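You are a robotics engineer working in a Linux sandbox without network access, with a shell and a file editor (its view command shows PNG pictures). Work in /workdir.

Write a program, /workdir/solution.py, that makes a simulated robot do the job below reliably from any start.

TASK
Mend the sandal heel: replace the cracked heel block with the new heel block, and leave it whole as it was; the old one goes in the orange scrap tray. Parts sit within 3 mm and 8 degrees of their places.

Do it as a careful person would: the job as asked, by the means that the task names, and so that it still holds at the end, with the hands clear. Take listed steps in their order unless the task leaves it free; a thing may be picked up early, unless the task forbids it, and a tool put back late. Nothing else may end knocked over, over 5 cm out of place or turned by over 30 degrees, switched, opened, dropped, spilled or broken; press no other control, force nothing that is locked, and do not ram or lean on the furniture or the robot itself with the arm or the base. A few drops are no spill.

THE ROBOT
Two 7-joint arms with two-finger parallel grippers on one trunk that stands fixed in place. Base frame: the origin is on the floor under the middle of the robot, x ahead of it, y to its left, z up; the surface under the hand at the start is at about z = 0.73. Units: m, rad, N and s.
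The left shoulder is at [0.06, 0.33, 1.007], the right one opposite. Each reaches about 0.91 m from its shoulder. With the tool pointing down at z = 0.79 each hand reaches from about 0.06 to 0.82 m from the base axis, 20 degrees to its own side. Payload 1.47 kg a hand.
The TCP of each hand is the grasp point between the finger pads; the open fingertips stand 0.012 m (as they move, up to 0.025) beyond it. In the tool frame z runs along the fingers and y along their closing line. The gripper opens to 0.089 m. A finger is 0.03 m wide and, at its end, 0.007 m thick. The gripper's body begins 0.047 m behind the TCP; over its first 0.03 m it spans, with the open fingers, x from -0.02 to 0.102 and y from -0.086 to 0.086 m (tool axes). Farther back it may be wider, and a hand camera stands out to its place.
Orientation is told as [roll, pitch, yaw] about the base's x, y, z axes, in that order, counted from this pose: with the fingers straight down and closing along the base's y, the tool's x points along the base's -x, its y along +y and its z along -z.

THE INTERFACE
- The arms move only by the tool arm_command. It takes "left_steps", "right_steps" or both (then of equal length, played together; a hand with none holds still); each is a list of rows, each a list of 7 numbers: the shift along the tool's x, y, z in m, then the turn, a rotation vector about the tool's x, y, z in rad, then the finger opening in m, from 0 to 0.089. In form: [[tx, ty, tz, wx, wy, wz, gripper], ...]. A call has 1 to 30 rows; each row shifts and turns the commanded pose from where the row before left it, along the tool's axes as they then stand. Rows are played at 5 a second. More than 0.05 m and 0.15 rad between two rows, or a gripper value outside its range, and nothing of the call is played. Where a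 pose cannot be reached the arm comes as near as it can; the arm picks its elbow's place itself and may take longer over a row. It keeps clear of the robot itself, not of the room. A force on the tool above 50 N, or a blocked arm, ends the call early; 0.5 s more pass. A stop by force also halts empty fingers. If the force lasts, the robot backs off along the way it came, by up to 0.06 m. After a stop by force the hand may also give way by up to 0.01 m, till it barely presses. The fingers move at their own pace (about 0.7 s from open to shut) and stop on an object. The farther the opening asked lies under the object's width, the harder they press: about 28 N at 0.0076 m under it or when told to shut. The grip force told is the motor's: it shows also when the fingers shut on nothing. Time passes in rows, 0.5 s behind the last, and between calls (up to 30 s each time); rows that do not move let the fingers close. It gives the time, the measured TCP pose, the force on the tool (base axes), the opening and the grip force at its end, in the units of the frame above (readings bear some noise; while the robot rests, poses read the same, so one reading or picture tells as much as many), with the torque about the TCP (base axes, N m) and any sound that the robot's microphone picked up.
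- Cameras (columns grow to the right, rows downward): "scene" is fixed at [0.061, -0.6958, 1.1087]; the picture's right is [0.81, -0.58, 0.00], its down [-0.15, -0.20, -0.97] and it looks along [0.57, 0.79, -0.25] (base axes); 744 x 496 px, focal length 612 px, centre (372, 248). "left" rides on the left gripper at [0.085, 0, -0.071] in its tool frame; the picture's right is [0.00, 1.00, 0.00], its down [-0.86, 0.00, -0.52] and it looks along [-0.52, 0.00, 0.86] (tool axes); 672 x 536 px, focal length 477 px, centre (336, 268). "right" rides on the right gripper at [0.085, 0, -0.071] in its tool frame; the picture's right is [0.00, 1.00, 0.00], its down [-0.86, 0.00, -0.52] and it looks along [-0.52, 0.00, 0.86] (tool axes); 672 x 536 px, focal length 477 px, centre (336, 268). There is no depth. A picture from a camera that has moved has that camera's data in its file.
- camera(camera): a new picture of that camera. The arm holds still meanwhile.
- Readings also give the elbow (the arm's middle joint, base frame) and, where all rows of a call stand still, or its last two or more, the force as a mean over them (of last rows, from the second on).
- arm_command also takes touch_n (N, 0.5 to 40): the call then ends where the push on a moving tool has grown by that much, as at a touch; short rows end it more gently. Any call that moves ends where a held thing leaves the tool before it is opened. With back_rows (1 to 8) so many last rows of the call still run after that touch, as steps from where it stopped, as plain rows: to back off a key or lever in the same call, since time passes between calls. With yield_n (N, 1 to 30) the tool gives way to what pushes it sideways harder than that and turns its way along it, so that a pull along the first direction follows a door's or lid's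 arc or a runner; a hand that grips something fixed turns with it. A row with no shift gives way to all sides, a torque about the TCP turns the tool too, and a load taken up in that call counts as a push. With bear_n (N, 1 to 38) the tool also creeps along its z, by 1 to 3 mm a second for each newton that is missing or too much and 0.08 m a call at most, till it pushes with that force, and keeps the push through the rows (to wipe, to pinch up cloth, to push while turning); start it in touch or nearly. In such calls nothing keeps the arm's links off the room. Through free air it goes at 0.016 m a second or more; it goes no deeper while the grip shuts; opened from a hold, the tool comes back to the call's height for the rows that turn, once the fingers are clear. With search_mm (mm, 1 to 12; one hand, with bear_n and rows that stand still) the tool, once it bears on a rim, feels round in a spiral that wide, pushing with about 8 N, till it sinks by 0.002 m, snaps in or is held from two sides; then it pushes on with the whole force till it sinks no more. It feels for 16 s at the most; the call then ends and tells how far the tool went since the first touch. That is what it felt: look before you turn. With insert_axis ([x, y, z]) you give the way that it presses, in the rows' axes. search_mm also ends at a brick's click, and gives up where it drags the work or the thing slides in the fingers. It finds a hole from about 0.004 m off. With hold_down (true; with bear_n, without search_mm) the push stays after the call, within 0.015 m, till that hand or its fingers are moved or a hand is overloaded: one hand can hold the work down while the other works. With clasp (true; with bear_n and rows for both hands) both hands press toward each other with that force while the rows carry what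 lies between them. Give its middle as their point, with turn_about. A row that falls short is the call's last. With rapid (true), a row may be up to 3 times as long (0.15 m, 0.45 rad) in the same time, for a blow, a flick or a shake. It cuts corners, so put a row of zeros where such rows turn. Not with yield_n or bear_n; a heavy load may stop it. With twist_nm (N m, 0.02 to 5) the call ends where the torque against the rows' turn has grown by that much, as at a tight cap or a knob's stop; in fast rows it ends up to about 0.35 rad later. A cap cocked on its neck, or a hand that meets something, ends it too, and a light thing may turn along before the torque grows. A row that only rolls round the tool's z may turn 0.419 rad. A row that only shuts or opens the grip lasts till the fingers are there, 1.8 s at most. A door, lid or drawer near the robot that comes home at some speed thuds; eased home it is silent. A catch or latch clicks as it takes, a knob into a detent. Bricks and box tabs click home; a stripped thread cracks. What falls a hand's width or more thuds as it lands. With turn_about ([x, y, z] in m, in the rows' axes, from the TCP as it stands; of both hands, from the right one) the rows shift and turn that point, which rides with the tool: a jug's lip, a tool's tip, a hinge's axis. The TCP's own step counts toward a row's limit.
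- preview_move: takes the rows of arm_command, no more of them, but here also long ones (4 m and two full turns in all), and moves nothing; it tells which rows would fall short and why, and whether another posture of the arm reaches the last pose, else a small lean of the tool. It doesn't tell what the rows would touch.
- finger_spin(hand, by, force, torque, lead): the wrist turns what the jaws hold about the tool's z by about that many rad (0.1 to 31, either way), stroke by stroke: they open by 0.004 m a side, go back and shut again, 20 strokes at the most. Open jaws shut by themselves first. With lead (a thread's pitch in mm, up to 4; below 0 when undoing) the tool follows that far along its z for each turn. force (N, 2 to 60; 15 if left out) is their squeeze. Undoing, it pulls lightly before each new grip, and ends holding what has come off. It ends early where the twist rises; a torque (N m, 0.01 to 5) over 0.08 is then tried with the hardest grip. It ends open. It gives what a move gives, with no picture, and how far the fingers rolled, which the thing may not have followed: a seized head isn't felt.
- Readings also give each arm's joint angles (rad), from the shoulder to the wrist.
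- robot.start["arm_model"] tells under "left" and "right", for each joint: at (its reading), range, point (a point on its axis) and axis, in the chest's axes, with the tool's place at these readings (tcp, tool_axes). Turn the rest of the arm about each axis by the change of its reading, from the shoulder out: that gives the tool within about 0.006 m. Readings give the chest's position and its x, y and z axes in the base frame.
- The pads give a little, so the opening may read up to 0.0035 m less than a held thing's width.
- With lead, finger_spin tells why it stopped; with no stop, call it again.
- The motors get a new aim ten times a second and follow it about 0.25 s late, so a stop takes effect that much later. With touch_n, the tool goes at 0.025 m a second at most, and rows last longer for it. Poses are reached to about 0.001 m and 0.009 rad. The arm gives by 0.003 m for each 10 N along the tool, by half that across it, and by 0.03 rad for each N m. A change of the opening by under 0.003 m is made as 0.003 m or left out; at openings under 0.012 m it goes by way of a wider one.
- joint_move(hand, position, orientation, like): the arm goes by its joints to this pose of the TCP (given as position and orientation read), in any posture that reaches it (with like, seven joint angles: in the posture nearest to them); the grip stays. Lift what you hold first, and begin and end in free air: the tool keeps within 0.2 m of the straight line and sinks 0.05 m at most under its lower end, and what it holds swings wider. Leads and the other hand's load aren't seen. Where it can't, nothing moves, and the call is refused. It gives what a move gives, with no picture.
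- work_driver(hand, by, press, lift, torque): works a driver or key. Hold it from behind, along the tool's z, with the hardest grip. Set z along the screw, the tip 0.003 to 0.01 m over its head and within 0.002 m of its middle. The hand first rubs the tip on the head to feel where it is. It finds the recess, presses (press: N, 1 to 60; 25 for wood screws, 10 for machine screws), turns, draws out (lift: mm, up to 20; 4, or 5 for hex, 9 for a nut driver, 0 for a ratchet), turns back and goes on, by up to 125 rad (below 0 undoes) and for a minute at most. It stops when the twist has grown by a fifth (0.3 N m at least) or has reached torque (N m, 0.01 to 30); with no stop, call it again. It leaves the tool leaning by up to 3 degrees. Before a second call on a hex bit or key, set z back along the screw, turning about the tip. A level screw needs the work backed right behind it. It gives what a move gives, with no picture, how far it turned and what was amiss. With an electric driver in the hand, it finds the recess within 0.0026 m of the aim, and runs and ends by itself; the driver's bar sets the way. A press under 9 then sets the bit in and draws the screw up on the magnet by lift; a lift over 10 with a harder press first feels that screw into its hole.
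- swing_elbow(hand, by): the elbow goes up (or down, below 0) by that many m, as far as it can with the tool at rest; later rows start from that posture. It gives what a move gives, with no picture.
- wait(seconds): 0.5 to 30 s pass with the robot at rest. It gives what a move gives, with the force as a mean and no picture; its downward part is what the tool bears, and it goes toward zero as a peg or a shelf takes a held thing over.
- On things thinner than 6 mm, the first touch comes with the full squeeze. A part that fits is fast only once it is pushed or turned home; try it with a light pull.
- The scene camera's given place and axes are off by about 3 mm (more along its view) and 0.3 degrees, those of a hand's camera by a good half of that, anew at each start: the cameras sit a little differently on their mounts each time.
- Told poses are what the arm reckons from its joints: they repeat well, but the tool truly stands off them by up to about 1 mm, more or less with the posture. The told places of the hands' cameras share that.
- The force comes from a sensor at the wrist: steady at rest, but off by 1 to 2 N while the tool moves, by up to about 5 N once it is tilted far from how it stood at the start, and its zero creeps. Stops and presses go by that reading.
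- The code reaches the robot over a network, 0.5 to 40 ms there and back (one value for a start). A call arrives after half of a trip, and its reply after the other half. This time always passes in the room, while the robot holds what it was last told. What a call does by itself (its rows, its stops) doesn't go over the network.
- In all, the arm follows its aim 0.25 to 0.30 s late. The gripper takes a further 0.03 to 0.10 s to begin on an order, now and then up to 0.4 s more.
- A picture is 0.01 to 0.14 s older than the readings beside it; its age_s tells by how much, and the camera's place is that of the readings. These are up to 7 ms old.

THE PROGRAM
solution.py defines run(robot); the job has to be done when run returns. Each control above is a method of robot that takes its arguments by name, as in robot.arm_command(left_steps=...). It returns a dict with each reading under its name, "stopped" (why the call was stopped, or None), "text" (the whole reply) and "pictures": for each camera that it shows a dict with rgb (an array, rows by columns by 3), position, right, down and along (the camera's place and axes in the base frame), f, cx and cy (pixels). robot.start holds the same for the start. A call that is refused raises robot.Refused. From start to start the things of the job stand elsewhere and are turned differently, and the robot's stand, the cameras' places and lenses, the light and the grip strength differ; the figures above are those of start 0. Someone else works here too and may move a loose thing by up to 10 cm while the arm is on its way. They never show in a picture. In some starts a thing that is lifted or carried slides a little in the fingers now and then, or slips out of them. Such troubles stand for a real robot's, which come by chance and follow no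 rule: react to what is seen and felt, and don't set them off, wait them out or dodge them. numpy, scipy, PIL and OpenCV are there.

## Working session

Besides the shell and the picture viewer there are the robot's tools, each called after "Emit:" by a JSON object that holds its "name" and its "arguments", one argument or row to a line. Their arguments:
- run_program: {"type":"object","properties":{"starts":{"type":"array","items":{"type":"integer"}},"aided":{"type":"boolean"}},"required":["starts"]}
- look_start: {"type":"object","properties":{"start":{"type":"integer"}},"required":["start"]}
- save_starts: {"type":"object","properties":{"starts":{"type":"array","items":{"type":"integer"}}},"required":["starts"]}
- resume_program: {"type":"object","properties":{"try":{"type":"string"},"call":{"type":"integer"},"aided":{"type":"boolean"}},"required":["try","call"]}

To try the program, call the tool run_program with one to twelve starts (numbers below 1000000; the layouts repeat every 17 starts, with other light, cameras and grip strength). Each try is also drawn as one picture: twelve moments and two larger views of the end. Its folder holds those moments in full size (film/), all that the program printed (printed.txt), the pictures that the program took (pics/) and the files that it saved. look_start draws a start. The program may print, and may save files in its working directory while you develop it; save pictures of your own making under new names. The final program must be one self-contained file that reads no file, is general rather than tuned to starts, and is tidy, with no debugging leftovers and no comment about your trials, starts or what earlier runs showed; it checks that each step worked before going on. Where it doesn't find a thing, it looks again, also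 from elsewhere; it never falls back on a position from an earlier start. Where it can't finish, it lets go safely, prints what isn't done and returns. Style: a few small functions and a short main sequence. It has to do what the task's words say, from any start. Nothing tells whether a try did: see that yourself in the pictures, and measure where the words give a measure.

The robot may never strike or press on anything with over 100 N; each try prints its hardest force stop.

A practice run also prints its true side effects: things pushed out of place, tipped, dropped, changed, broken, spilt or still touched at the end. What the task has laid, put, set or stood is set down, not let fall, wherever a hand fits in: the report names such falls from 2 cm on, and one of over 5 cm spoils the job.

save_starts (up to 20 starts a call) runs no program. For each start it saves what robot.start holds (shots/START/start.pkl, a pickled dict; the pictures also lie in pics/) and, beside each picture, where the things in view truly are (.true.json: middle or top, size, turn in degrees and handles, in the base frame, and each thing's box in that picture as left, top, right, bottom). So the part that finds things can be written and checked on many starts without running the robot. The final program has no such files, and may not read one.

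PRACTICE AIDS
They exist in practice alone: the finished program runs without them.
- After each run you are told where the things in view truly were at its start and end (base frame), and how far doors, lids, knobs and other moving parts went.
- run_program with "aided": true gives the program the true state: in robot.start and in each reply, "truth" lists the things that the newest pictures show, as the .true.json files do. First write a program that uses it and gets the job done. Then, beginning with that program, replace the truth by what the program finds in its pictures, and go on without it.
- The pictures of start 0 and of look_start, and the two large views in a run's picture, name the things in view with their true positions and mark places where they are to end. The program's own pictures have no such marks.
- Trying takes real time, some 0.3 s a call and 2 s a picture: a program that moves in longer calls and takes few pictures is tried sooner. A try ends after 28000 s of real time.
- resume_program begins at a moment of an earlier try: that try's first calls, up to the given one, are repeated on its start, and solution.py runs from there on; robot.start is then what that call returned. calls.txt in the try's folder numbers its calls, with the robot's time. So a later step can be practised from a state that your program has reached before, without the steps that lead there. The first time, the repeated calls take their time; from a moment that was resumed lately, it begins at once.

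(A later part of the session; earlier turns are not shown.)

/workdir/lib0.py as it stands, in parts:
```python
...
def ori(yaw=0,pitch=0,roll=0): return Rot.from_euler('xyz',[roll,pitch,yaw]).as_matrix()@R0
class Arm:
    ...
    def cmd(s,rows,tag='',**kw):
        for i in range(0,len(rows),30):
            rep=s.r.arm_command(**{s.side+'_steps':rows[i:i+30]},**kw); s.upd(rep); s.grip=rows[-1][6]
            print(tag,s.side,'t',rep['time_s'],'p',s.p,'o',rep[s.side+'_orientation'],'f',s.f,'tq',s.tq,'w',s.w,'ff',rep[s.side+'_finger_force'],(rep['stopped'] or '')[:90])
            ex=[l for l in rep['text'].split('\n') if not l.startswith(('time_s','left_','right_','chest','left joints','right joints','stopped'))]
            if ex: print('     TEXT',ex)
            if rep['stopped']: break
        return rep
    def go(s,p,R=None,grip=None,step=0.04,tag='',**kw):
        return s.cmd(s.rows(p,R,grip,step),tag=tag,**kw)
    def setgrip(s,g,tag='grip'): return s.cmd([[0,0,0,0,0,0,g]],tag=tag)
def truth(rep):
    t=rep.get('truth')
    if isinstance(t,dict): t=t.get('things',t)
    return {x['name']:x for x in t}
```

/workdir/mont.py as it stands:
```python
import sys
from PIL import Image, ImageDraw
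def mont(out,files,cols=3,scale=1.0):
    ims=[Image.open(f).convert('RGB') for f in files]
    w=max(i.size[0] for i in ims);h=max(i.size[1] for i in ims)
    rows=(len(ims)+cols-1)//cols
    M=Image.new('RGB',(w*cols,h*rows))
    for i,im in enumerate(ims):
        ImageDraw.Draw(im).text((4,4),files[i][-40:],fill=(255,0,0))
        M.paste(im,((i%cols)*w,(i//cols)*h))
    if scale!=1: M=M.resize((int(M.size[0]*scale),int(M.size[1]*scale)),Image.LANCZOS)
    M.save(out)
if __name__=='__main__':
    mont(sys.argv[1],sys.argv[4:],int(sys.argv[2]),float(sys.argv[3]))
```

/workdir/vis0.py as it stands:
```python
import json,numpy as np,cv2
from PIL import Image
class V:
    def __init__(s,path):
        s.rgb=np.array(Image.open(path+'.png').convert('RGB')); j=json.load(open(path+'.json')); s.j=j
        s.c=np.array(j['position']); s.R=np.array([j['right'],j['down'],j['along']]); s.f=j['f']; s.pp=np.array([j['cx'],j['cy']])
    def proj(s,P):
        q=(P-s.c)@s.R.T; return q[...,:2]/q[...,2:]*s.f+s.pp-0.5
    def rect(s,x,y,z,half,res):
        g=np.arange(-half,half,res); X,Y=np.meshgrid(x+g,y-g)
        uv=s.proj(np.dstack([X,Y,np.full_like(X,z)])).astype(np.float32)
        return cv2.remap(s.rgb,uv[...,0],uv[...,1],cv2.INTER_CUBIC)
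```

View /workdir/v/a.png

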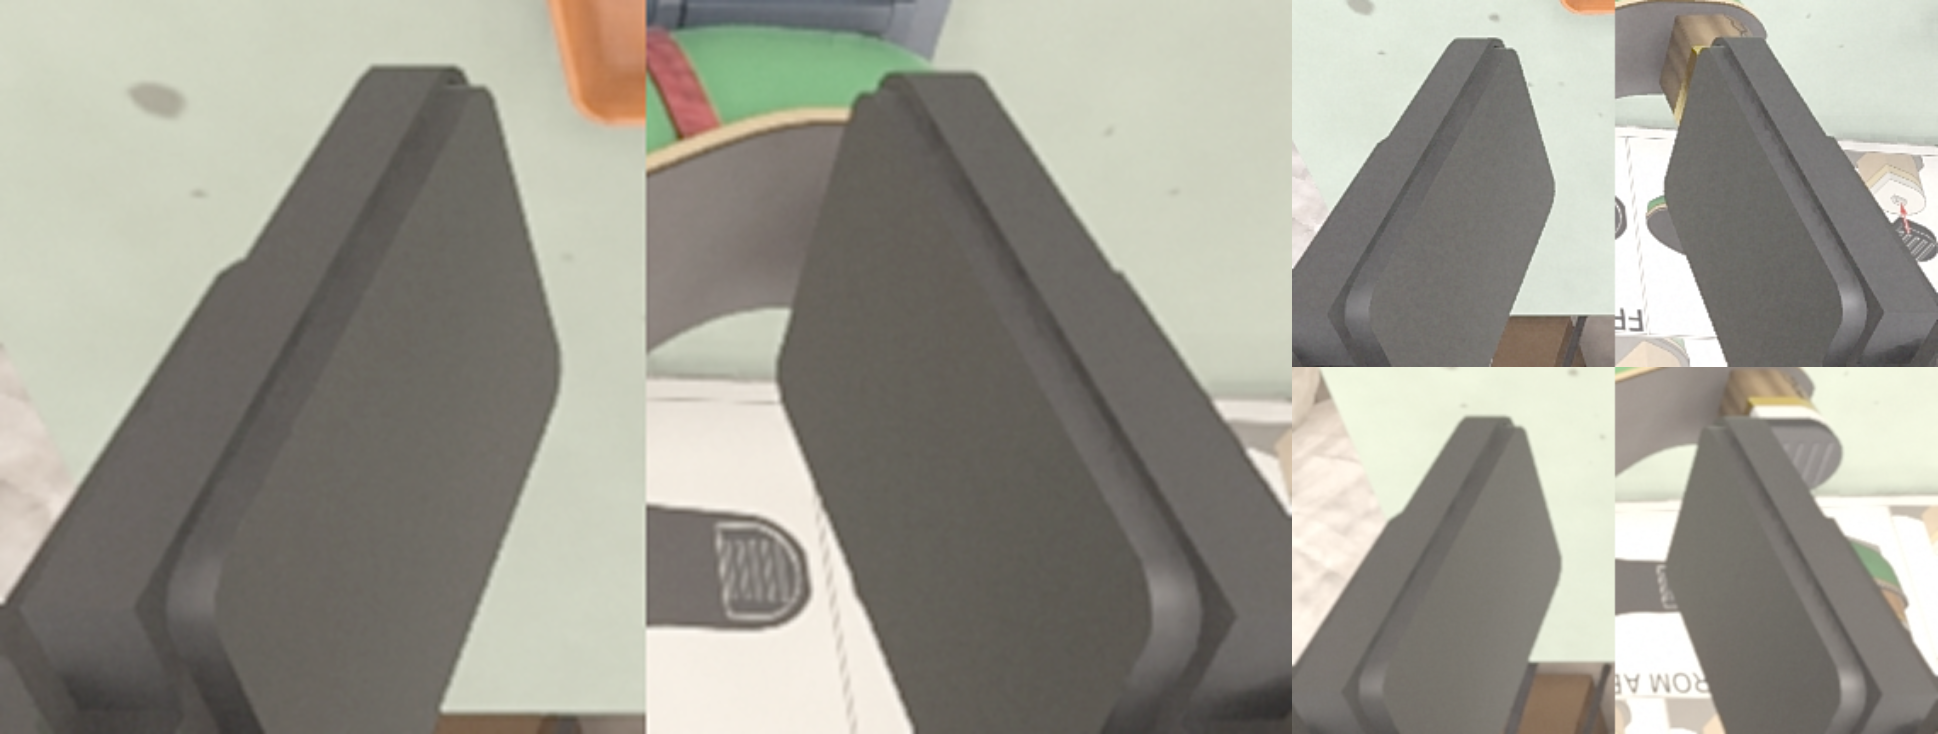

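```bash
cd /workdir; cat lib0.py > solution.py; cat >> solution.py <<'E'
def show(robot,cam='left'):
    r=robot.camera(camera=cam); T=truth(r)
    print('   TRUE',{k:(v.get('centre'),v['yaw'],v.get('tilt')) for k,v in T.items() if 'sandal' in k})
def run(robot):
    T=truth(robot.start); h=np.array(T['heel tip']['centre'])
    L=Arm(robot,'left'); R=Arm(robot,'right'); Y=ori(np.pi/2)
    R.go([0.40,-0.38,1.0],ori(-np.pi/2))
    L.go([0.40,0.40,0.90],Y,grip=0.066); robot.camera(camera='scene')
    L.go([0.40,0.40,0.90],ori(np.pi)); robot.camera(camera='scene')
    L.go([0.45,0.20,0.95],Y)
    x,y=h[0],h[1]-0.010
    L.go([x,y,0.95],Y,grip=0.066)
    L.go([x,y,0.85],Y,step=0.01)
    L.setgrip(0.044)
    L.go([x,y,0.93],Y,step=0.003)
    L.go([0.42,0.15,0.93],Y); robot.camera(camera='left')
    L.go([0.42,0.15,0.78],Y)
    L.go([0.42,0.15,0.75],Y,step=0.002,touch_n=3)
    L.setgrip(0.066)
    L.go([0.42,0.15,0.93],Y)
    L.go([x,y+0.008,0.93],Y,grip=0.0)
    L.go([x,y+0.008,0.897],Y)
    L.go([x,y+0.008,0.88],Y,step=0.001,touch_n=2,tag='SPIKETOP')
    L.go([x,y+0.008,0.90],Y)
    L.setgrip(0.03)
    L.go([x,y+0.008,0.86],Y,step=0.01)
    L.setgrip(0.0)
    for k in range(7):
        L.cmd([[0,0,-0.002,0,0,0,L.grip]],tag='PULL')
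        if L.p[2]>0.865: break
    show(robot)
    L.cmd([[0,0,0.002,0,0,0,L.grip]]*(k+1))
    L.setgrip(0.03)
    L.go([x,y,0.95],Y)
E
```

```text
(no output)
```

Emit:
{"name": "run_program", "arguments": {
  "starts": [2],
  "aided": true
}}

```text
start 2: the program ran to its end; ended at 47 s after 30 calls; force stops 1, the hardest at 61 N; side effects: wj lasted was pushed out of place; picture: runs/006_start2/film.png
truly, at the start (base frame, m): new heel block middle [0.537, 0.259, 0.743], turned 115.0 degrees; heel trim middle [0.61, 0.132, 0.848], turned -90.0 degrees; heel lift middle [0.61, 0.132, 0.856], turned -90.0 degrees; heel tip middle [0.61, 0.132, 0.865], turned -90.0 degrees; cracked heel block middle [0.61, 0.132, 0.831], turned -90.0 degrees; orange scrap tray top [0.57, -0.195, 0.734], turned -90.0 degrees; letter i slug middle [0.53, 0.355, 0.742], turned -90.0 degrees; figure seven slug middle [0.53, 0.405, 0.742], turned -90.0 degrees; letter l slug middle [0.59, 0.355, 0.742], turned -90.0 degrees; letter r slug middle [0.59, 0.405, 0.742], turned -90.0 degrees; lasted sandal middle [0.61, 0.042, 0.804], turned -90.0 degrees; thumb nut middle [0.655, 0.35, 0.738], turned 180.0 degrees; thumb nut middle [0.655, 0.41, 0.738], turned 180.0 degrees; keeper plate middle [0.525, 0.547, 0.734], turned -90.0 degrees; scrap tray middle [0.57, -0.195, 0.745], turned -90.0 degrees; heeling cradle middle [0.61, 0.045, 0.777], turned -90.0 degrees
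truly, at the end (base frame, m): new heel block middle [0.537, 0.259, 0.743], turned 115.0 degrees; heel trim middle [0.439, 0.142, 0.845], turned -88.0 degrees; heel lift middle [0.439, 0.138, 0.852], turned -89.0 degrees; heel tip middle [0.438, 0.133, 0.859], turned -91.0 degrees; cracked heel block middle [0.439, 0.151, 0.831], turned -88.0 degrees; heeling cradle middle [0.61, 0.045, 0.777], turned -90.0 degrees; lasted sandal middle [0.439, 0.089, 0.76], turned -91.0 degrees; heel leaflet middle [0.858, 0.173, 0.863], turned -95.0 degrees; letter l slug middle [0.59, 0.355, 0.742], turned -90.0 degrees; thumb nut middle [0.655, 0.35, 0.738], turned 180.0 degrees; letter i slug middle [0.53, 0.355, 0.742], turned -90.0 degrees; letter r slug middle [0.59, 0.405, 0.742], turned -90.0 degrees; thumb nut middle [0.655, 0.41, 0.738], turned 180.0 degrees; scrap tray middle [0.57, -0.195, 0.745], turned -90.0 degrees
0664 ff 0.0 
     TEXT ['stops so far: 1, the hardest at 61 N']
 left t 30.3 p [0.4194 0.15   0.93  ] o [0.002, -0.002, 1.572] f [ 0.   0.1 -0.3] tq [-0.03  0.    0.  ] w 0.0664 ff 0.0 
     TEXT ['stops so far: 1, the hardest at 61 N']
 left t 31.8 p [0.6118 0.129  0.93  ] o [0.004, -0.003, 1.571] f [ 0.3 -0.1  0.4] tq [0.01 0.02 0.  ] w 0.0 ff 14.7 
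     TEXT ['stops so far: 1, the hardest at 61 N']
 left t 32.6 p [0.6091 0.1309 0.8972] o [0.002, -0.003, 1.572] f [ 0.2 -0.2  0.1] tq [0.02 0.03 0.01] w 0.0 ff 14.8 
     TEXT ['stops so far: 1, the hardest at 61 N']
SPIKETOP left t 36.8 p [0.6104 0.1288 0.8787] o [0.0, 0.005, 1.571] f [0.2 0.4 0.1] tq [-0.07  0.02  0.  ] w 0.0 ff 14.7 
     TEXT ['stops so far: 1, the hardest at 61 N']
 left t 37.7 p [0.6098 0.1296 0.8996] o [-0.005, 0.001, 1.573] f [0.  0.1 0. ] tq [-0.02  0.01  0.  ] w 0.0 ff 14.5 
     TEXT ['stops so far: 1, the hardest at 61 N']
grip left t 38.6 p [0.6098 0.1297 0.8996] o [-0.005, 0.001, 1.573] f [-0.1  0.1  0.1] tq [-0.02  0.    0.  ] w 0.0299 ff 0.0 
     TEXT ['stops so far: 1, the hardest at 61 N']
 left t 40.1 p [0.6099 0.1307 0.8598] o [-0.002, 0.0, 1.564] f [0.  0.2 0.3] tq [-0.02  0.    0.  ] w 0.0299 ff 0.2 
     TEXT ['stops so far: 1, the hardest at 61 N']
grip left t 41.0 p [0.6102 0.1297 0.8599] o [-0.002, 0.0, 1.564] f [0.1 0.1 0.2] tq [-0.01  0.02  0.01] w 0.0 ff 22.8 
     TEXT ['stops so far: 1, the hardest at 61 N']
PULL left t 41.8 p [0.6102 0.1299 0.8622] o [-0.002, 0.0, 1.564] f [0.2 0.  0.3] tq [0.   0.03 0.01] w 0.0 ff 22.9 
     TEXT ['stops so far: 1, the hardest at 61 N']
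PULL left t 42.5 p [0.6104 0.1299 0.8643] o [-0.002, 0.0, 1.564] f [0.1 0.1 0.3] tq [-0.01  0.01  0.  ] w 0.0 ff 22.1 
     TEXT ['stops so far: 1, the hardest at 61 N']
PULL left t 43.3 p [0.61   0.1302 0.8668] o [-0.002, 0.0, 1.564] f [0.1 0.3 0.1] tq [-0.04  0.01  0.01] w 0.0 ff 22.6 
     TEXT ['stops so far: 1, the hardest at 61 N']
   TRUE {'lasted sandal': ([0.439, 0.089, 0.76], -91.0, 32)}
 left t 44.5 p [0.6098 0.13   0.8596] o [-0.002, 0.0, 1.564] f [0.2 0.1 0.3] tq [-0.02  0.03  0.01] w 0.0 ff 22.6 
     TEXT ['stops so far: 1, the hardest at 61 N']
grip left t 45.6 p [0.6098 0.13   0.8595] o [-0.002, 0.0, 1.564] f [0.3 0.3 0.4] tq [-0.04  0.05  0.  ] w 0.0299 ff 0.0 
     TEXT ['stops so far: 1, the hardest at 61 N']
 left t 46.8 p [0.61   0.122  0.9506] o [0.0, 0.0, 1.573] f [0.  0.2 0.2] tq [-0.04  0.    0.01] w 0.0299 ff 0.1 
     TEXT ['stops so far: 1, the hardest at 61 N']
```

```bash
cd /workdir; grep -v "stops so far" runs/006_start2/printed.txt | sed -n 1,11p | cut -c1-170; cd runs/006_start2/pics;  ls; python3 /workdir/mont.py /workdir/v/a.png 2 1.2 00[35]_scene.png
```

```text
 right t 3.0 p [ 0.4003 -0.3807  0.9994] o [-0.002, 0.005, -1.574] f [0. 0. 0.] tq [-0.02  0.    0.01] w 0.0887 ff 0.1 
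 left t 6.0 p [0.399  0.4004 0.8997] o [0.002, -0.003, 1.575] f [ 0.1 -0.1  0.3] tq [0.   0.01 0.  ] w 0.0661 ff 0.0 
 left t 8.9 p [0.4006 0.3993 0.8999] o [0.002, 0.0, -3.14] f [0.3 0.3 0.3] tq [-0.05  0.05  0.  ] w 0.0661 ff 0.0 
 left t 11.9 p [0.4496 0.2001 0.9513] o [-0.005, -0.002, 1.567] f [ 0.6 -0.5  0.2] tq [0.05 0.06 0.  ] w 0.0661 ff 0.1 
 left t 13.5 p [0.6096 0.1217 0.9498] o [0.004, 0.0, 1.571] f [0.1 0.  0.4] tq [-0.01  0.01  0.  ] w 0.0661 ff 0.1 
 left t 16.0 p [0.61   0.1222 0.8494] o [0.002, 0.0, 1.569] f [0.4 0.  0.5] tq [-0.01  0.06  0.  ] w 0.0661 ff 0.2 
grip left t 17.5 p [0.6101 0.1222 0.8493] o [0.002, 0.0, 1.569] f [0.3 0.1 0.2] tq [-0.01  0.04  0.  ] w 0.0519 ff 28.4 
 left t 23.5 p [0.6105 0.1225 0.9304] o [0.002, 0.007, 1.571] f [ 0.4 -0.1 -7.2] tq [ 0.29  0.08 -0.02] w 0.0519 ff 27.7 
 left t 25.6 p [0.4197 0.1504 0.9293] o [0.0, -0.005, 1.571] f [ 0.1  0.  -7.5] tq [0.33 0.02 0.  ] w 0.0519 ff 27.6 
 left t 27.1 p [0.4384 0.1401 0.8415] o [-0.037, 0.023, 1.571] f [-0.4  0.4 -4.6] tq [ 0.13  0.11 -0.02] w 0.0519 ff 27.6 stopped in row 4 (left hand): the force on the t
 left t 28.1 p [0.4378 0.141  0.8415] o [-0.038, 0.024, 1.571] f [ 0.2  0.6 -4.8] tq [ 0.07  0.07 -0.01] w 0.0519 ff 28.0 stopped in row 3 (left hand): the force on the t
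000_left.json
000_left.png
000_right.json
000_right.png
000_scene.json
000_scene.png
004_scene.json
004_scene.png
006_scene.json
006_scene.png
015_left.json
015_left.png
033_left.json
033_left.pngTraceback (most recent call last):
  File "/workdir/mont.py", line 14, in <module>
    mont(sys.argv[1],sys.argv[4:],int(sys.argv[2]),float(sys.argv[3]))
    ~~~~^^^^^^^^^^^^^^^^^^^^^^^^^^^^^^^^^^^^^^^^^^^^^^^^^^^^^^^^^^^^^^
  File "/workdir/mont.py", line 4, in mont
    ims=[Image.open(f).convert('RGB') for f in files]
         ~~~~~~~~~~^^^
    fp = builtins.open(filename, "rb")
FileNotFoundError: [Errno 2] No such file or directory: '00[35]_scene.png'
```

View /workdir/v/a.png

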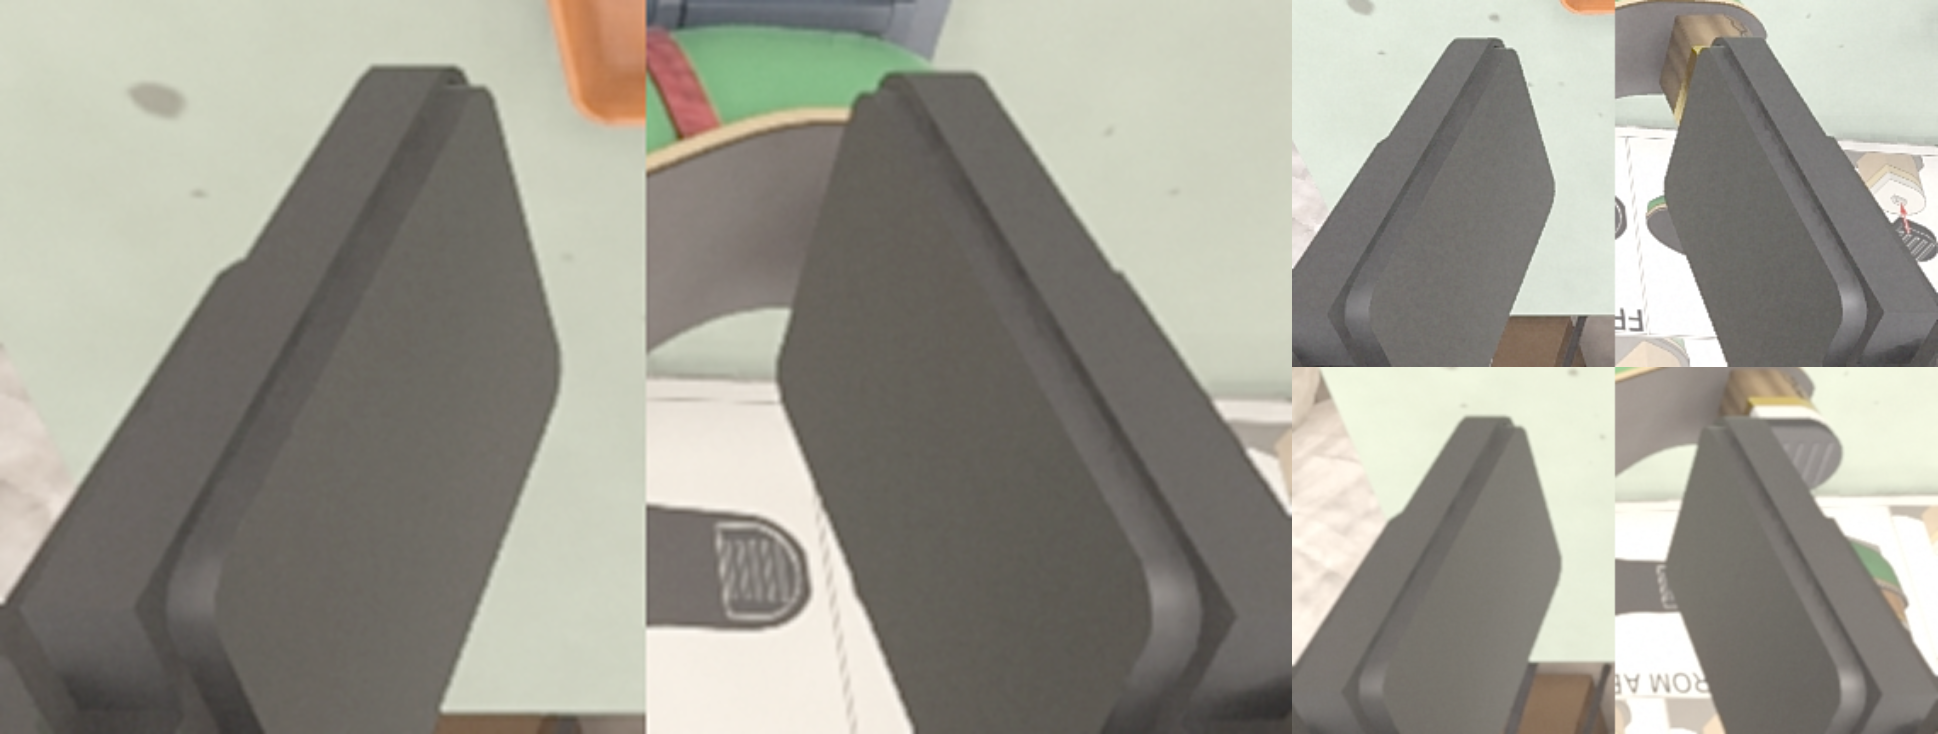

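```bash
cd /workdir; rm v/a.png; python3 - <<'E'
from vis0 import *
def plane(v,o,a,b,na,nb,res,grid=0.02):
    A,B=np.meshgrid(np.arange(na[0],na[1],res),np.arange(nb[1],nb[0],-res))
    P=np.array(o)+A[...,None]*np.array(a)+B[...,None]*np.array(b)
    uv=v.proj(P).astype(np.float32); im=cv2.remap(v.rgb,uv[...,0],uv[...,1],cv2.INTER_CUBIC)
    for i in np.arange(np.ceil(na[0]/grid),na[1]/grid):
        for j in np.arange(np.ceil(nb[0]/grid),nb[1]/grid):
            cv2.circle(im,(int((i*grid-na[0])/res),int((nb[1]-j*grid)/res)),4 if i==0 and j==0 else 1,(255,0,0),-1)
    return im[:480]
v=V('runs/006_start2/pics/004_scene'); a=plane(v,[0.399,0.4004,0.8997],[-1,0,0],[0,0,1],(-0.12,0.12),(-0.04,0.2),0.0005)
v=V('runs/006_start2/pics/006_scene'); b=plane(v,[0.4006,0.3993,0.8999],[-1,0,0],[0,0,1],(-0.14,0.10),(-0.04,0.2),0.0005)
v=V('shots/0/pics/000_scene'); c=plane(v,[0.61,0.080,0.73],[0,-1,0],[0,0,1],(-0.1,0.28),(-0.04,0.2),0.0005)
Image.fromarray(np.hstack([a,b,c])).save('v/a.png')
E
```

```text
(no output)
```

View /workdir/v/a.png

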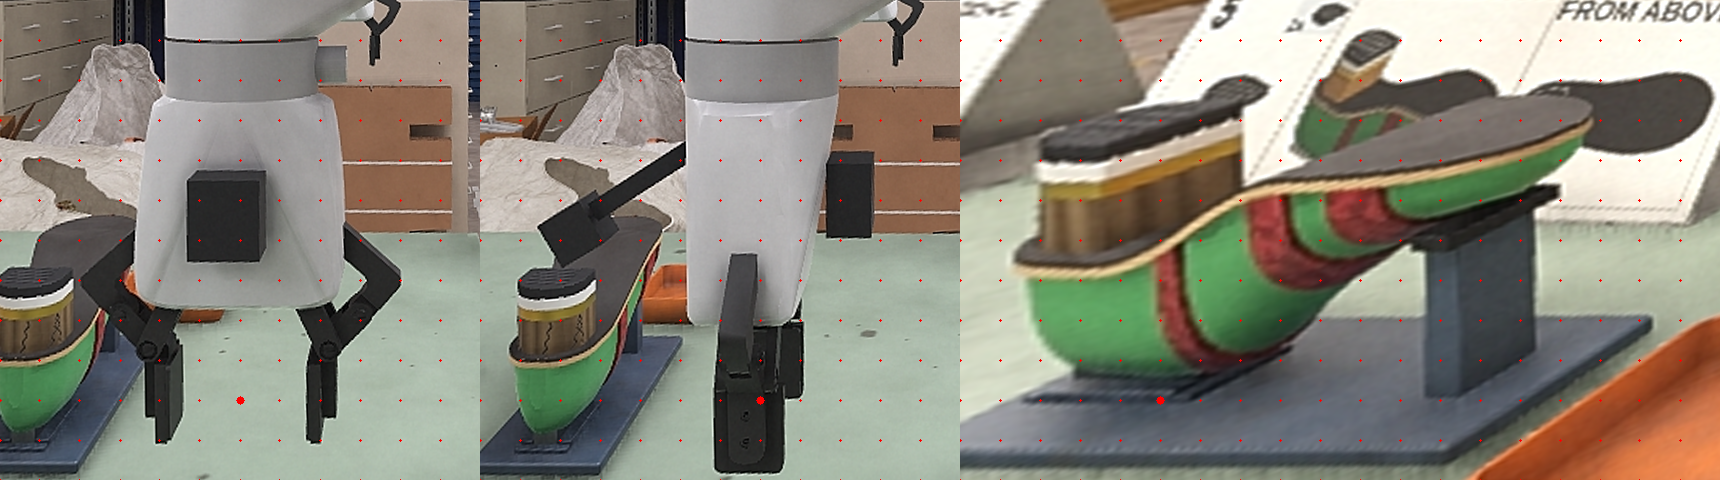

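```bash
cd /workdir; mkdir -p src; cat > src/a_geom.py <<'E'
"""Replace the cracked block in a sandal's heel.

The heel is a stack of D-shaped layers on a flat spike: block, trim, lift and
a tip that snaps on. The left hand unstacks and restacks them; the right hand
holds the sandal down and serves the side of the table that the left can't reach.

Poses are 4x4 matrices. A layer's frame lies in its underside, at the middle of
its slot, with x toward its flat face. A hand's frame lies at the TCP, with x
toward the camera and z toward the wrist.
"""
import itertools

import cv2
import numpy as np
from numpy.linalg import inv, norm
from scipy import ndimage
from scipy.spatial.transform import Rotation

TABLE = 0.73
RADIUS, FLAT, SLOT = 0.026, 0.022, (0.0064, 0.0039)
THICK = {"tip": 0.0085, "lift": 0.008, "trim": 0.008, "old block": 0.026, "new block": 0.026}
LEVEL = {"tip": 0.042, "lift": 0.034, "trim": 0.026, "old block": 0.0, "new block": 0.0}
SEAT_HEIGHT, SPIKE_HEIGHT, HEEL_HEIGHT = 0.088, 0.0475, 0.0513
TRAY_HALF, TRAY_RIM, TRAY_FLOOR = 0.06, 0.03, 0.004


# ---------------------------------------------------------------- geometry

def pose(x=0.0, y=0.0, z=0.0, yaw=0.0, pitch=0.0, roll=0.0):
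    """One pose, or a stack of them if the arguments are arrays."""
    values = np.stack(np.broadcast_arrays(x, y, z, yaw, pitch, roll), -1).astype(float)
    flat = values.reshape(-1, 6)
    result = np.tile(np.eye(4), (len(flat), 1, 1))
    result[:, :3, :3] = Rotation.from_euler("ZYX", flat[:, 3:]).as_matrix()
    result[:, :3, 3] = flat[:, :3]
    return result if values.ndim > 1 else result[0]


def numbers(frame):
    """x, y, z, yaw, pitch and roll of a pose."""
    r = frame[:3, :3]
    return np.r_[frame[:3, 3], np.arctan2(r[1, 0], r[0, 0]),
                 -np.arcsin(np.clip(r[2, 0], -1, 1)), np.arctan2(r[2, 1], r[2, 2])]


def pose_grid(**ranges):
    return pose(**dict(zip(ranges, np.meshgrid(*ranges.values(), indexing="ij"))))


def span(half, step):
    return np.arange(-round(half / step), round(half / step) + 1) * step


def wrap(angle):
    return (angle + np.pi) % (2 * np.pi) - np.pi


def at_height(frame, z):
    return pose(z=z - frame[2, 3]) @ frame


def apart(a, b):
    return norm(a[:2, 3] - b[:2, 3])


def rotate(frames, vectors):
    return vectors @ np.swapaxes(frames[..., :3, :3], -1, -2)


def place(frames, points):
    return rotate(frames, points) + frames[..., None, :3, 3]


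# ------------------------------------------------------------- edge models
# A model has one row per edge point: the point, the edge's direction, and the
# normal of the face that must look at the camera for the edge to show.

def segment(start, end, count, facing=(0, 0, 1)):
    start, end = np.array(start, float), np.array(end, float)
    along = (end - start) / norm(end - start)
    return np.array([[start + (end - start) * (i + 0.5) / count, along, facing] for i in range(count)])


def arc(z, first, last, count):
    return np.array([[(RADIUS * np.cos(a), RADIUS * np.sin(a), z), (-np.sin(a), np.cos(a), 0), (0, 0, 1)]
                     for a in np.linspace(first, last, 2 * count + 1)[1::2]])


def rectangle(x, y, z, count, corner=0.0):
    sides = [((x, corner - y), (x, y - corner)), ((x - corner, y), (corner - x, y)),
             ((-x, y - corner), (-x, corner - y)), ((corner - x, -y), (x - corner, -y))]
    return np.vstack([segment((*a, z), (*b, z), count) for a, b in sides])


def outline(z):
    x, y = FLAT - 0.003, RADIUS - 0.003
    return np.vstack([arc(z, np.pi / 2, 3 * np.pi / 2, 24),
                      segment((0, -RADIUS, z), (x, -RADIUS, z), 7),
                      segment((FLAT, -y, z), (FLAT, y, z), 15),
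                      segment((x, RADIUS, z), (0, RADIUS, z), 7)])


def on_wall(model):
    """The same ring of edges, showing only where the wall faces the camera."""
    model[:, 2] = np.cross(model[:, 1], (0, 0, 1))
    return model


def layer_model(kind):
    edges = [outline(THICK[kind]), on_wall(outline(0))]
    if kind != "tip":
        edges.append(rectangle(*SLOT, THICK[kind], 3, 0.001))
    return np.vstack(edges)


def spike_model(level):
    """The spike as far as it stands out over a stack of that height."""
    x, y, shoulder = 0.006, 0.0035, SPIKE_HEIGHT - 0.002
    count = 2 + int((shoulder - level) / 0.008)
    shank = [segment((a * x, b * y, level), (a * x, b * y, shoulder), count, (a, 0, 0))
             for a in (-1, 1) for b in (-1, 1)]
    sides = [segment((-x, b * y, shoulder), (x, b * y, shoulder), 3) for b in (-1, 1)]
    return np.vstack([rectangle(x - 0.001, y - 0.001, SPIKE_HEIGHT, 4, 0.0005), *shank, *sides,
                      on_wall(rectangle(x, y, shoulder, 3, 0.001)), on_wall(rectangle(x, y, level, 3, 0.001))])


MODEL = {kind: layer_model(kind) for kind in THICK}
MODEL["heel"] = np.vstack([outline(LEVEL["tip"] + THICK["tip"])]
                          + [on_wall(outline(z)) for z in set(LEVEL.values())])
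MODEL["tray"] = rectangle(TRAY_HALF, TRAY_HALF, TRAY_RIM, 12, 0.015)
E
cat > src/b_view.py <<'E'


# ------------------------------------------------------------------ seeing

class View:
    """One picture, with the means to lay models over it."""

    def __init__(self, picture, eye_shift=(0, 0, 0)):
        self.eye = np.array(picture["position"]) + eye_shift
        self.axes = np.array([picture[name] for name in ("right", "down", "along")])
        self.focal = picture["f"]
        self.centre = np.array([picture["cx"], picture["cy"]]) - 0.5
        self.rgb = cv2.GaussianBlur(np.asarray(picture["rgb"], np.float32), (0, 0), 0.8)
        tone = np.log(cv2.GaussianBlur(self.rgb, (0, 0), 0.8) + 25)
        down, right = np.gradient(tone, axis=(0, 1))
        doubled = np.dstack([(right ** 2 - down ** 2).mean(2), (2 * right * down).mean(2)])
        self.edges = doubled / ((right ** 2 + down ** 2).mean(2)[..., None] + 0.015 ** 2)

    def pixels(self, points):
        local = (points - self.eye) @ self.axes.T
        return local[..., :2] / np.maximum(local[..., 2:], 1e-3) * self.focal + self.centre

    @staticmethod
    def sample(image, pixels, outside=np.nan):
        where = [pixels[..., 1], pixels[..., 0]]
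        return np.stack([ndimage.map_coordinates(image[..., i], where, order=1, cval=outside)
                         for i in range(image.shape[2])], -1)

    def draw(self, model, frames):
        """Pixels of a model's edges, their normals in the picture, and which of them show."""
        points = place(frames, model[:, 0])
        pixels = self.pixels(points)
        along = self.pixels(points + 1e-4 * rotate(frames, model[:, 1])) - pixels
        across = along[..., ::-1] * (1, -1) / (norm(along, axis=-1, keepdims=True) + 1e-12)
        rays = self.eye - points
        shows = (rays * rotate(frames, model[:, 2])).sum(-1) > 0.12 * norm(rays, axis=-1)
        return pixels, across, shows

    def match(self, model, frames):
        """How well the model's edges lie on the picture's, 1 at best."""
        pixels, across, shows = self.draw(model, frames)
        u, v = across[..., 0], across[..., 1]
        edges = self.sample(self.edges, pixels, 0.0)
        agreement = edges[..., 0] * (u * u - v * v) + edges[..., 1] * 2 * u * v
        return (agreement * shows).sum(-1) / np.maximum(shows.sum(-1), 0.3 * len(model))

    def best(self, model, frames):
        return frames[np.argmax(self.match(model, frames))]

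    def edge_offsets(self, pixels, across, reach):
        """Distance along each normal to the edge nearby, and how distinct that is."""
        steps = span(reach + 1, 0.5)
        profile = self.sample(self.rgb, pixels[:, None] + steps[:, None] * across[:, None])
        slope = norm(profile[:, 2:] - profile[:, :-2], axis=-1) / (profile.mean((1, 2))[:, None] + 25)
        slope, steps = np.nan_to_num(slope), steps[2:-2]
        before, here, after = slope[:, :-2], slope[:, 1:-1], slope[:, 2:]
        distinct = here / (here + 0.04) * ((here > before) & (here >= after))
        pick = np.arange(len(pixels)), np.argmax(distinct * np.exp(-0.5 * (steps / reach) ** 2), 1)
        bend = np.minimum((before - 2 * here + after)[pick], -1e-9)
        return steps[pick[1]] + np.clip(0.25 * (before - after)[pick] / bend, -0.25, 0.25), distinct[pick]

    def fit(self, model, frame, free=("x", "y", "yaw")):
        """Move the model along its free directions until it lies on the edges."""
        units = np.array([0.001 if name in ("x", "y", "z") else 0.04 for name in free])
        nudges = np.array([pose(**{name: unit * 0.1}) for name, unit in zip(free, units)])
        for reach in (4, 3, 3, 2, 2, 1.5):
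            pixels, across, shows = self.draw(model, frame)
            offsets, distinct = self.edge_offsets(pixels, across, reach)
            moved = self.pixels(place(frame @ nudges, model[:, 0])) - pixels
            gains = 10 * (moved * across).sum(-1).T
            step = np.zeros(len(free))
            for _ in range(3):
                weights = shows * distinct ** 2 / (1 + ((offsets - gains @ step) / (0.3 * reach)) ** 2)
                step = np.linalg.solve((gains.T * weights) @ gains + 0.05 * np.eye(len(free)),
                                       (gains.T * weights) @ offsets)
            frame = frame @ pose(**dict(zip(free, step * units)))
        return frame

    def colour(self, points):
        colours = self.sample(self.rgb, self.pixels(points))
        colours = colours[np.isfinite(colours[:, 0])]
        return np.median(colours, 0) if len(colours) else np.zeros(3)


def shapes(view, model, z, count=10):
    """Poses of whatever has a layer's outline and stands at that height, the best match first."""
    xs, ys = np.arange(0.2, 0.92, 0.0025), view.eye[1] + span(0.4, 0.0025)
    centres = np.dstack([*np.meshgrid(xs, ys, indexing="ij"), np.full((len(xs), len(ys)), z)])
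    seen = np.isfinite(view.sample(view.rgb[..., :1], view.pixels(centres))[..., 0])
    roundness = np.zeros(seen.shape)
    roundness[seen] = view.match(arc(model[0, 0, 2], 0, 2 * np.pi, 24), pose(*centres[seen].T))
    peaks = (roundness == ndimage.maximum_filter(roundness, 7)) & (roundness > 0.25)
    turns = pose_grid(x=span(0.002, 0.002), y=span(0.002, 0.002), yaw=np.radians(np.arange(0, 360, 8)))
    found = [view.fit(model, view.best(model, pose(*centre) @ turns))
             for centre in centres[peaks][np.argsort(-roundness[peaks])[:count]]]
    return sorted(found, key=lambda frame: -view.match(model, frame))
E
cat > dev.py <<'E'
import json,pickle,glob,time,sys
from PIL import Image
exec(''.join(open(f).read() for f in sorted(glob.glob('/workdir/src/*.py'))))
np.set_printoptions(precision=4,suppress=True,linewidth=200)
def pic(path):
    j=json.load(open(path+'.json')); j['rgb']=np.array(Image.open(path+'.png').convert('RGB')); return j
def overlay(v,items,scale=2,crop=None):
    im=cv2.resize(np.clip(255*(v.rgb/255)**0.8,0,255).astype(np.uint8),None,fx=scale,fy=scale,interpolation=cv2.INTER_CUBIC)
    for m,f in items:
        px,ac,sh=v.draw(m,f)
        for p in px[sh]: cv2.circle(im,tuple(np.round(((p+0.5)*scale-0.5)*16).astype(int)),20,(255,0,0),-1,cv2.LINE_AA,4)
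    if crop:
        c=((px[sh].mean(0)+0.5)*scale).astype(int); h=crop*scale//2
        im=np.pad(im,((h,h),(h,h),(0,0)))[max(c[1],0):max(c[1],0)+2*h,max(c[0],0):max(c[0],0)+2*h]
    return im
def true_pose(t):
    return pose(*t['centre'][:2],t['foot_top_z'][0],np.radians(t['yaw']))@pose(0.002)
def fmt(f):
    n=numbers(f); return '[%.1f %.1f %.1f | %.1f %.1f %.1f]'%(*(n[:3]*1000),*np.degrees(n[3:]))
E
cat > t1.py <<'E'
from dev import *
for s in range(17):
  for c in ('left','right'):
    T={t['name']:t for t in json.load(open(f'shots/{s}/pics/000_{c}.true.json'))['things']}
    v=View(pic(f'shots/{s}/pics/000_{c}'))
    o=f'{s} {c}'
    for name,kind,z in (('new heel block','new block',TABLE),('cracked heel block','heel',TABLE+SEAT_HEIGHT)):
        if 'box' not in T[name] or (c=='right' and kind=='heel'): continue
        t0=time.time(); F=shapes(v,MODEL[kind],z); tp=true_pose(T[name])
        good=[f for f in F if apart(f,tp)<0.012]; bad=[f for f in F if apart(f,tp)>0.03]
        o+=f' | {kind} '+(f'{v.match(MODEL[kind],good[0]):.2f} {fmt(inv(tp)@good[0])}' if good else 'none')+f' bad {v.match(MODEL[kind],bad[0]) if bad else 0:.2f} {time.time()-t0:.1f}s'
    if '|' in o: print(o)
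E
python3 t1.py
```

```text
0 left | heel 0.85 [1.7 1.0 0.0 | 0.5 -0.0 0.0] bad 0.51 1.1s
0 right | new block 0.86 [5.0 -3.4 0.0 | -0.6 -0.0 0.0] bad 0.53 0.7s
1 left | new block 0.87 [1.9 -1.4 0.0 | 0.2 -0.0 0.0] bad 0.53 0.8s | heel 0.88 [-0.6 3.2 0.0 | 0.1 -0.0 0.0] bad 0.46 0.9s
1 right | new block 0.88 [-1.0 0.3 0.0 | 0.2 -0.0 0.0] bad 0.46 0.8s
2 left | new block 0.88 [-0.3 -0.6 0.0 | 0.2 -0.0 0.0] bad 0.52 0.8s | heel 0.51 [0.2 2.2 0.0 | -23.8 -0.0 0.0] bad 0.48 0.7s
2 right | new block 0.69 [1.1 5.1 0.0 | -0.4 -0.0 0.0] bad 0.47 0.8s
3 left | new block 0.86 [-0.2 0.2 0.0 | 0.5 -0.0 0.0] bad 0.50 0.9s | heel 0.87 [0.5 1.8 0.0 | 0.4 -0.0 0.0] bad 0.49 0.9s
4 left | new block 0.89 [1.4 1.9 0.0 | 0.3 -0.0 0.0] bad 0.48 0.8s | heel 0.86 [-0.5 2.4 0.0 | 0.7 -0.0 0.0] bad 0.48 0.9s
4 right | new block 0.88 [-1.7 -1.0 0.0 | 0.9 -0.0 0.0] bad 0.54 0.7s
5 left | new block 0.82 [3.4 -0.9 0.0 | 0.1 -0.0 0.0] bad 0.52 0.9s | heel 0.86 [-3.2 -0.1 0.0 | 0.9 -0.0 0.0] bad 0.48 0.8s
5 right | new block none bad 0.47 0.8s
6 left | new block 0.88 [0.0 -2.4 0.0 | 0.4 -0.0 0.0] bad 0.48 0.9s | heel 0.77 [0.9 -1.4 0.0 | 1.4 -0.0 0.0] bad 0.49 0.8s
7 left | new block 0.85 [-0.7 -0.4 0.0 | -0.7 -0.0 0.0] bad 0.51 0.8s | heel 0.87 [0.7 -0.9 0.0 | 0.6 -0.0 0.0] bad 0.53 1.1s
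7 right | new block none bad 0.55 0.8s
8 left | new block 0.88 [0.4 -2.0 0.0 | 0.5 -0.0 0.0] bad 0.47 0.8s | heel 0.87 [-1.1 3.2 0.0 | 0.2 -0.0 0.0] bad 0.47 1.0s
8 right | new block 0.65 [0.3 -1.1 0.0 | 0.5 -0.0 0.0] bad 0.52 0.8s
9 left | new block 0.83 [-0.4 0.2 0.0 | 0.4 -0.0 0.0] bad 0.51 0.8s | heel 0.86 [-1.1 0.0 0.0 | 0.3 -0.0 0.0] bad 0.48 1.0s
9 right | new block none bad 0.48 0.7s
10 left | new block 0.89 [0.3 -1.6 0.0 | 0.1 -0.0 0.0] bad 0.47 0.8s | heel 0.65 [-0.8 2.6 0.0 | -0.6 -0.0 0.0] bad 0.43 1.0s
10 right | new block none bad 0.51 0.8s
11 left | new block 0.85 [-2.4 -1.5 0.0 | 0.3 -0.0 0.0] bad 0.50 0.8s | heel 0.82 [-3.1 1.8 0.0 | 0.9 -0.0 0.0] bad 0.47 1.0s
11 right | new block 0.90 [-0.5 -3.4 0.0 | 0.3 -0.0 0.0] bad 0.49 0.7s
12 left | new block 0.88 [0.1 1.1 0.0 | 0.5 -0.0 0.0] bad 0.44 0.7s | heel 0.86 [-2.0 -0.8 0.0 | 0.6 -0.0 0.0] bad 0.50 1.0s
12 right | new block none bad 0.43 0.6s
13 left | new block 0.90 [2.8 -1.2 0.0 | 0.2 -0.0 0.0] bad 0.47 0.7s | heel 0.88 [-2.6 -3.8 0.0 | -0.1 -0.0 0.0] bad 0.37 0.9s
13 right | new block 0.88 [0.8 -3.2 0.0 | -0.0 -0.0 0.0] bad 0.49 0.8s
14 left | new block 0.90 [-1.0 2.3 0.0 | 0.3 -0.0 0.0] bad 0.44 0.6s | heel 0.54 [-5.1 -3.2 0.0 | 23.6 -0.0 0.0] bad 0.53 0.8s
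14 right | new block 0.90 [-0.4 -1.9 0.0 | 0.4 -0.0 0.0] bad 0.33 0.7s
15 left | new block 0.88 [0.8 -0.6 0.0 | 0.5 -0.0 0.0] bad 0.54 0.8s | heel 0.88 [0.8 -0.4 0.0 | 0.5 -0.0 0.0] bad 0.46 1.0s
15 right | new block 0.89 [4.0 -2.1 0.0 | -0.0 -0.0 0.0] bad 0.49 0.8s
16 left | new block 0.89 [-0.6 -0.6 0.0 | 0.1 -0.0 0.0] bad 0.44 0.7s | heel 0.83 [-1.2 0.8 0.0 | 0.4 -0.0 0.0] bad 0.52 0.7s
16 right | new block 0.72 [0.5 -7.7 0.0 | 0.3 -0.0 0.0] bad 0.50 0.8s
```

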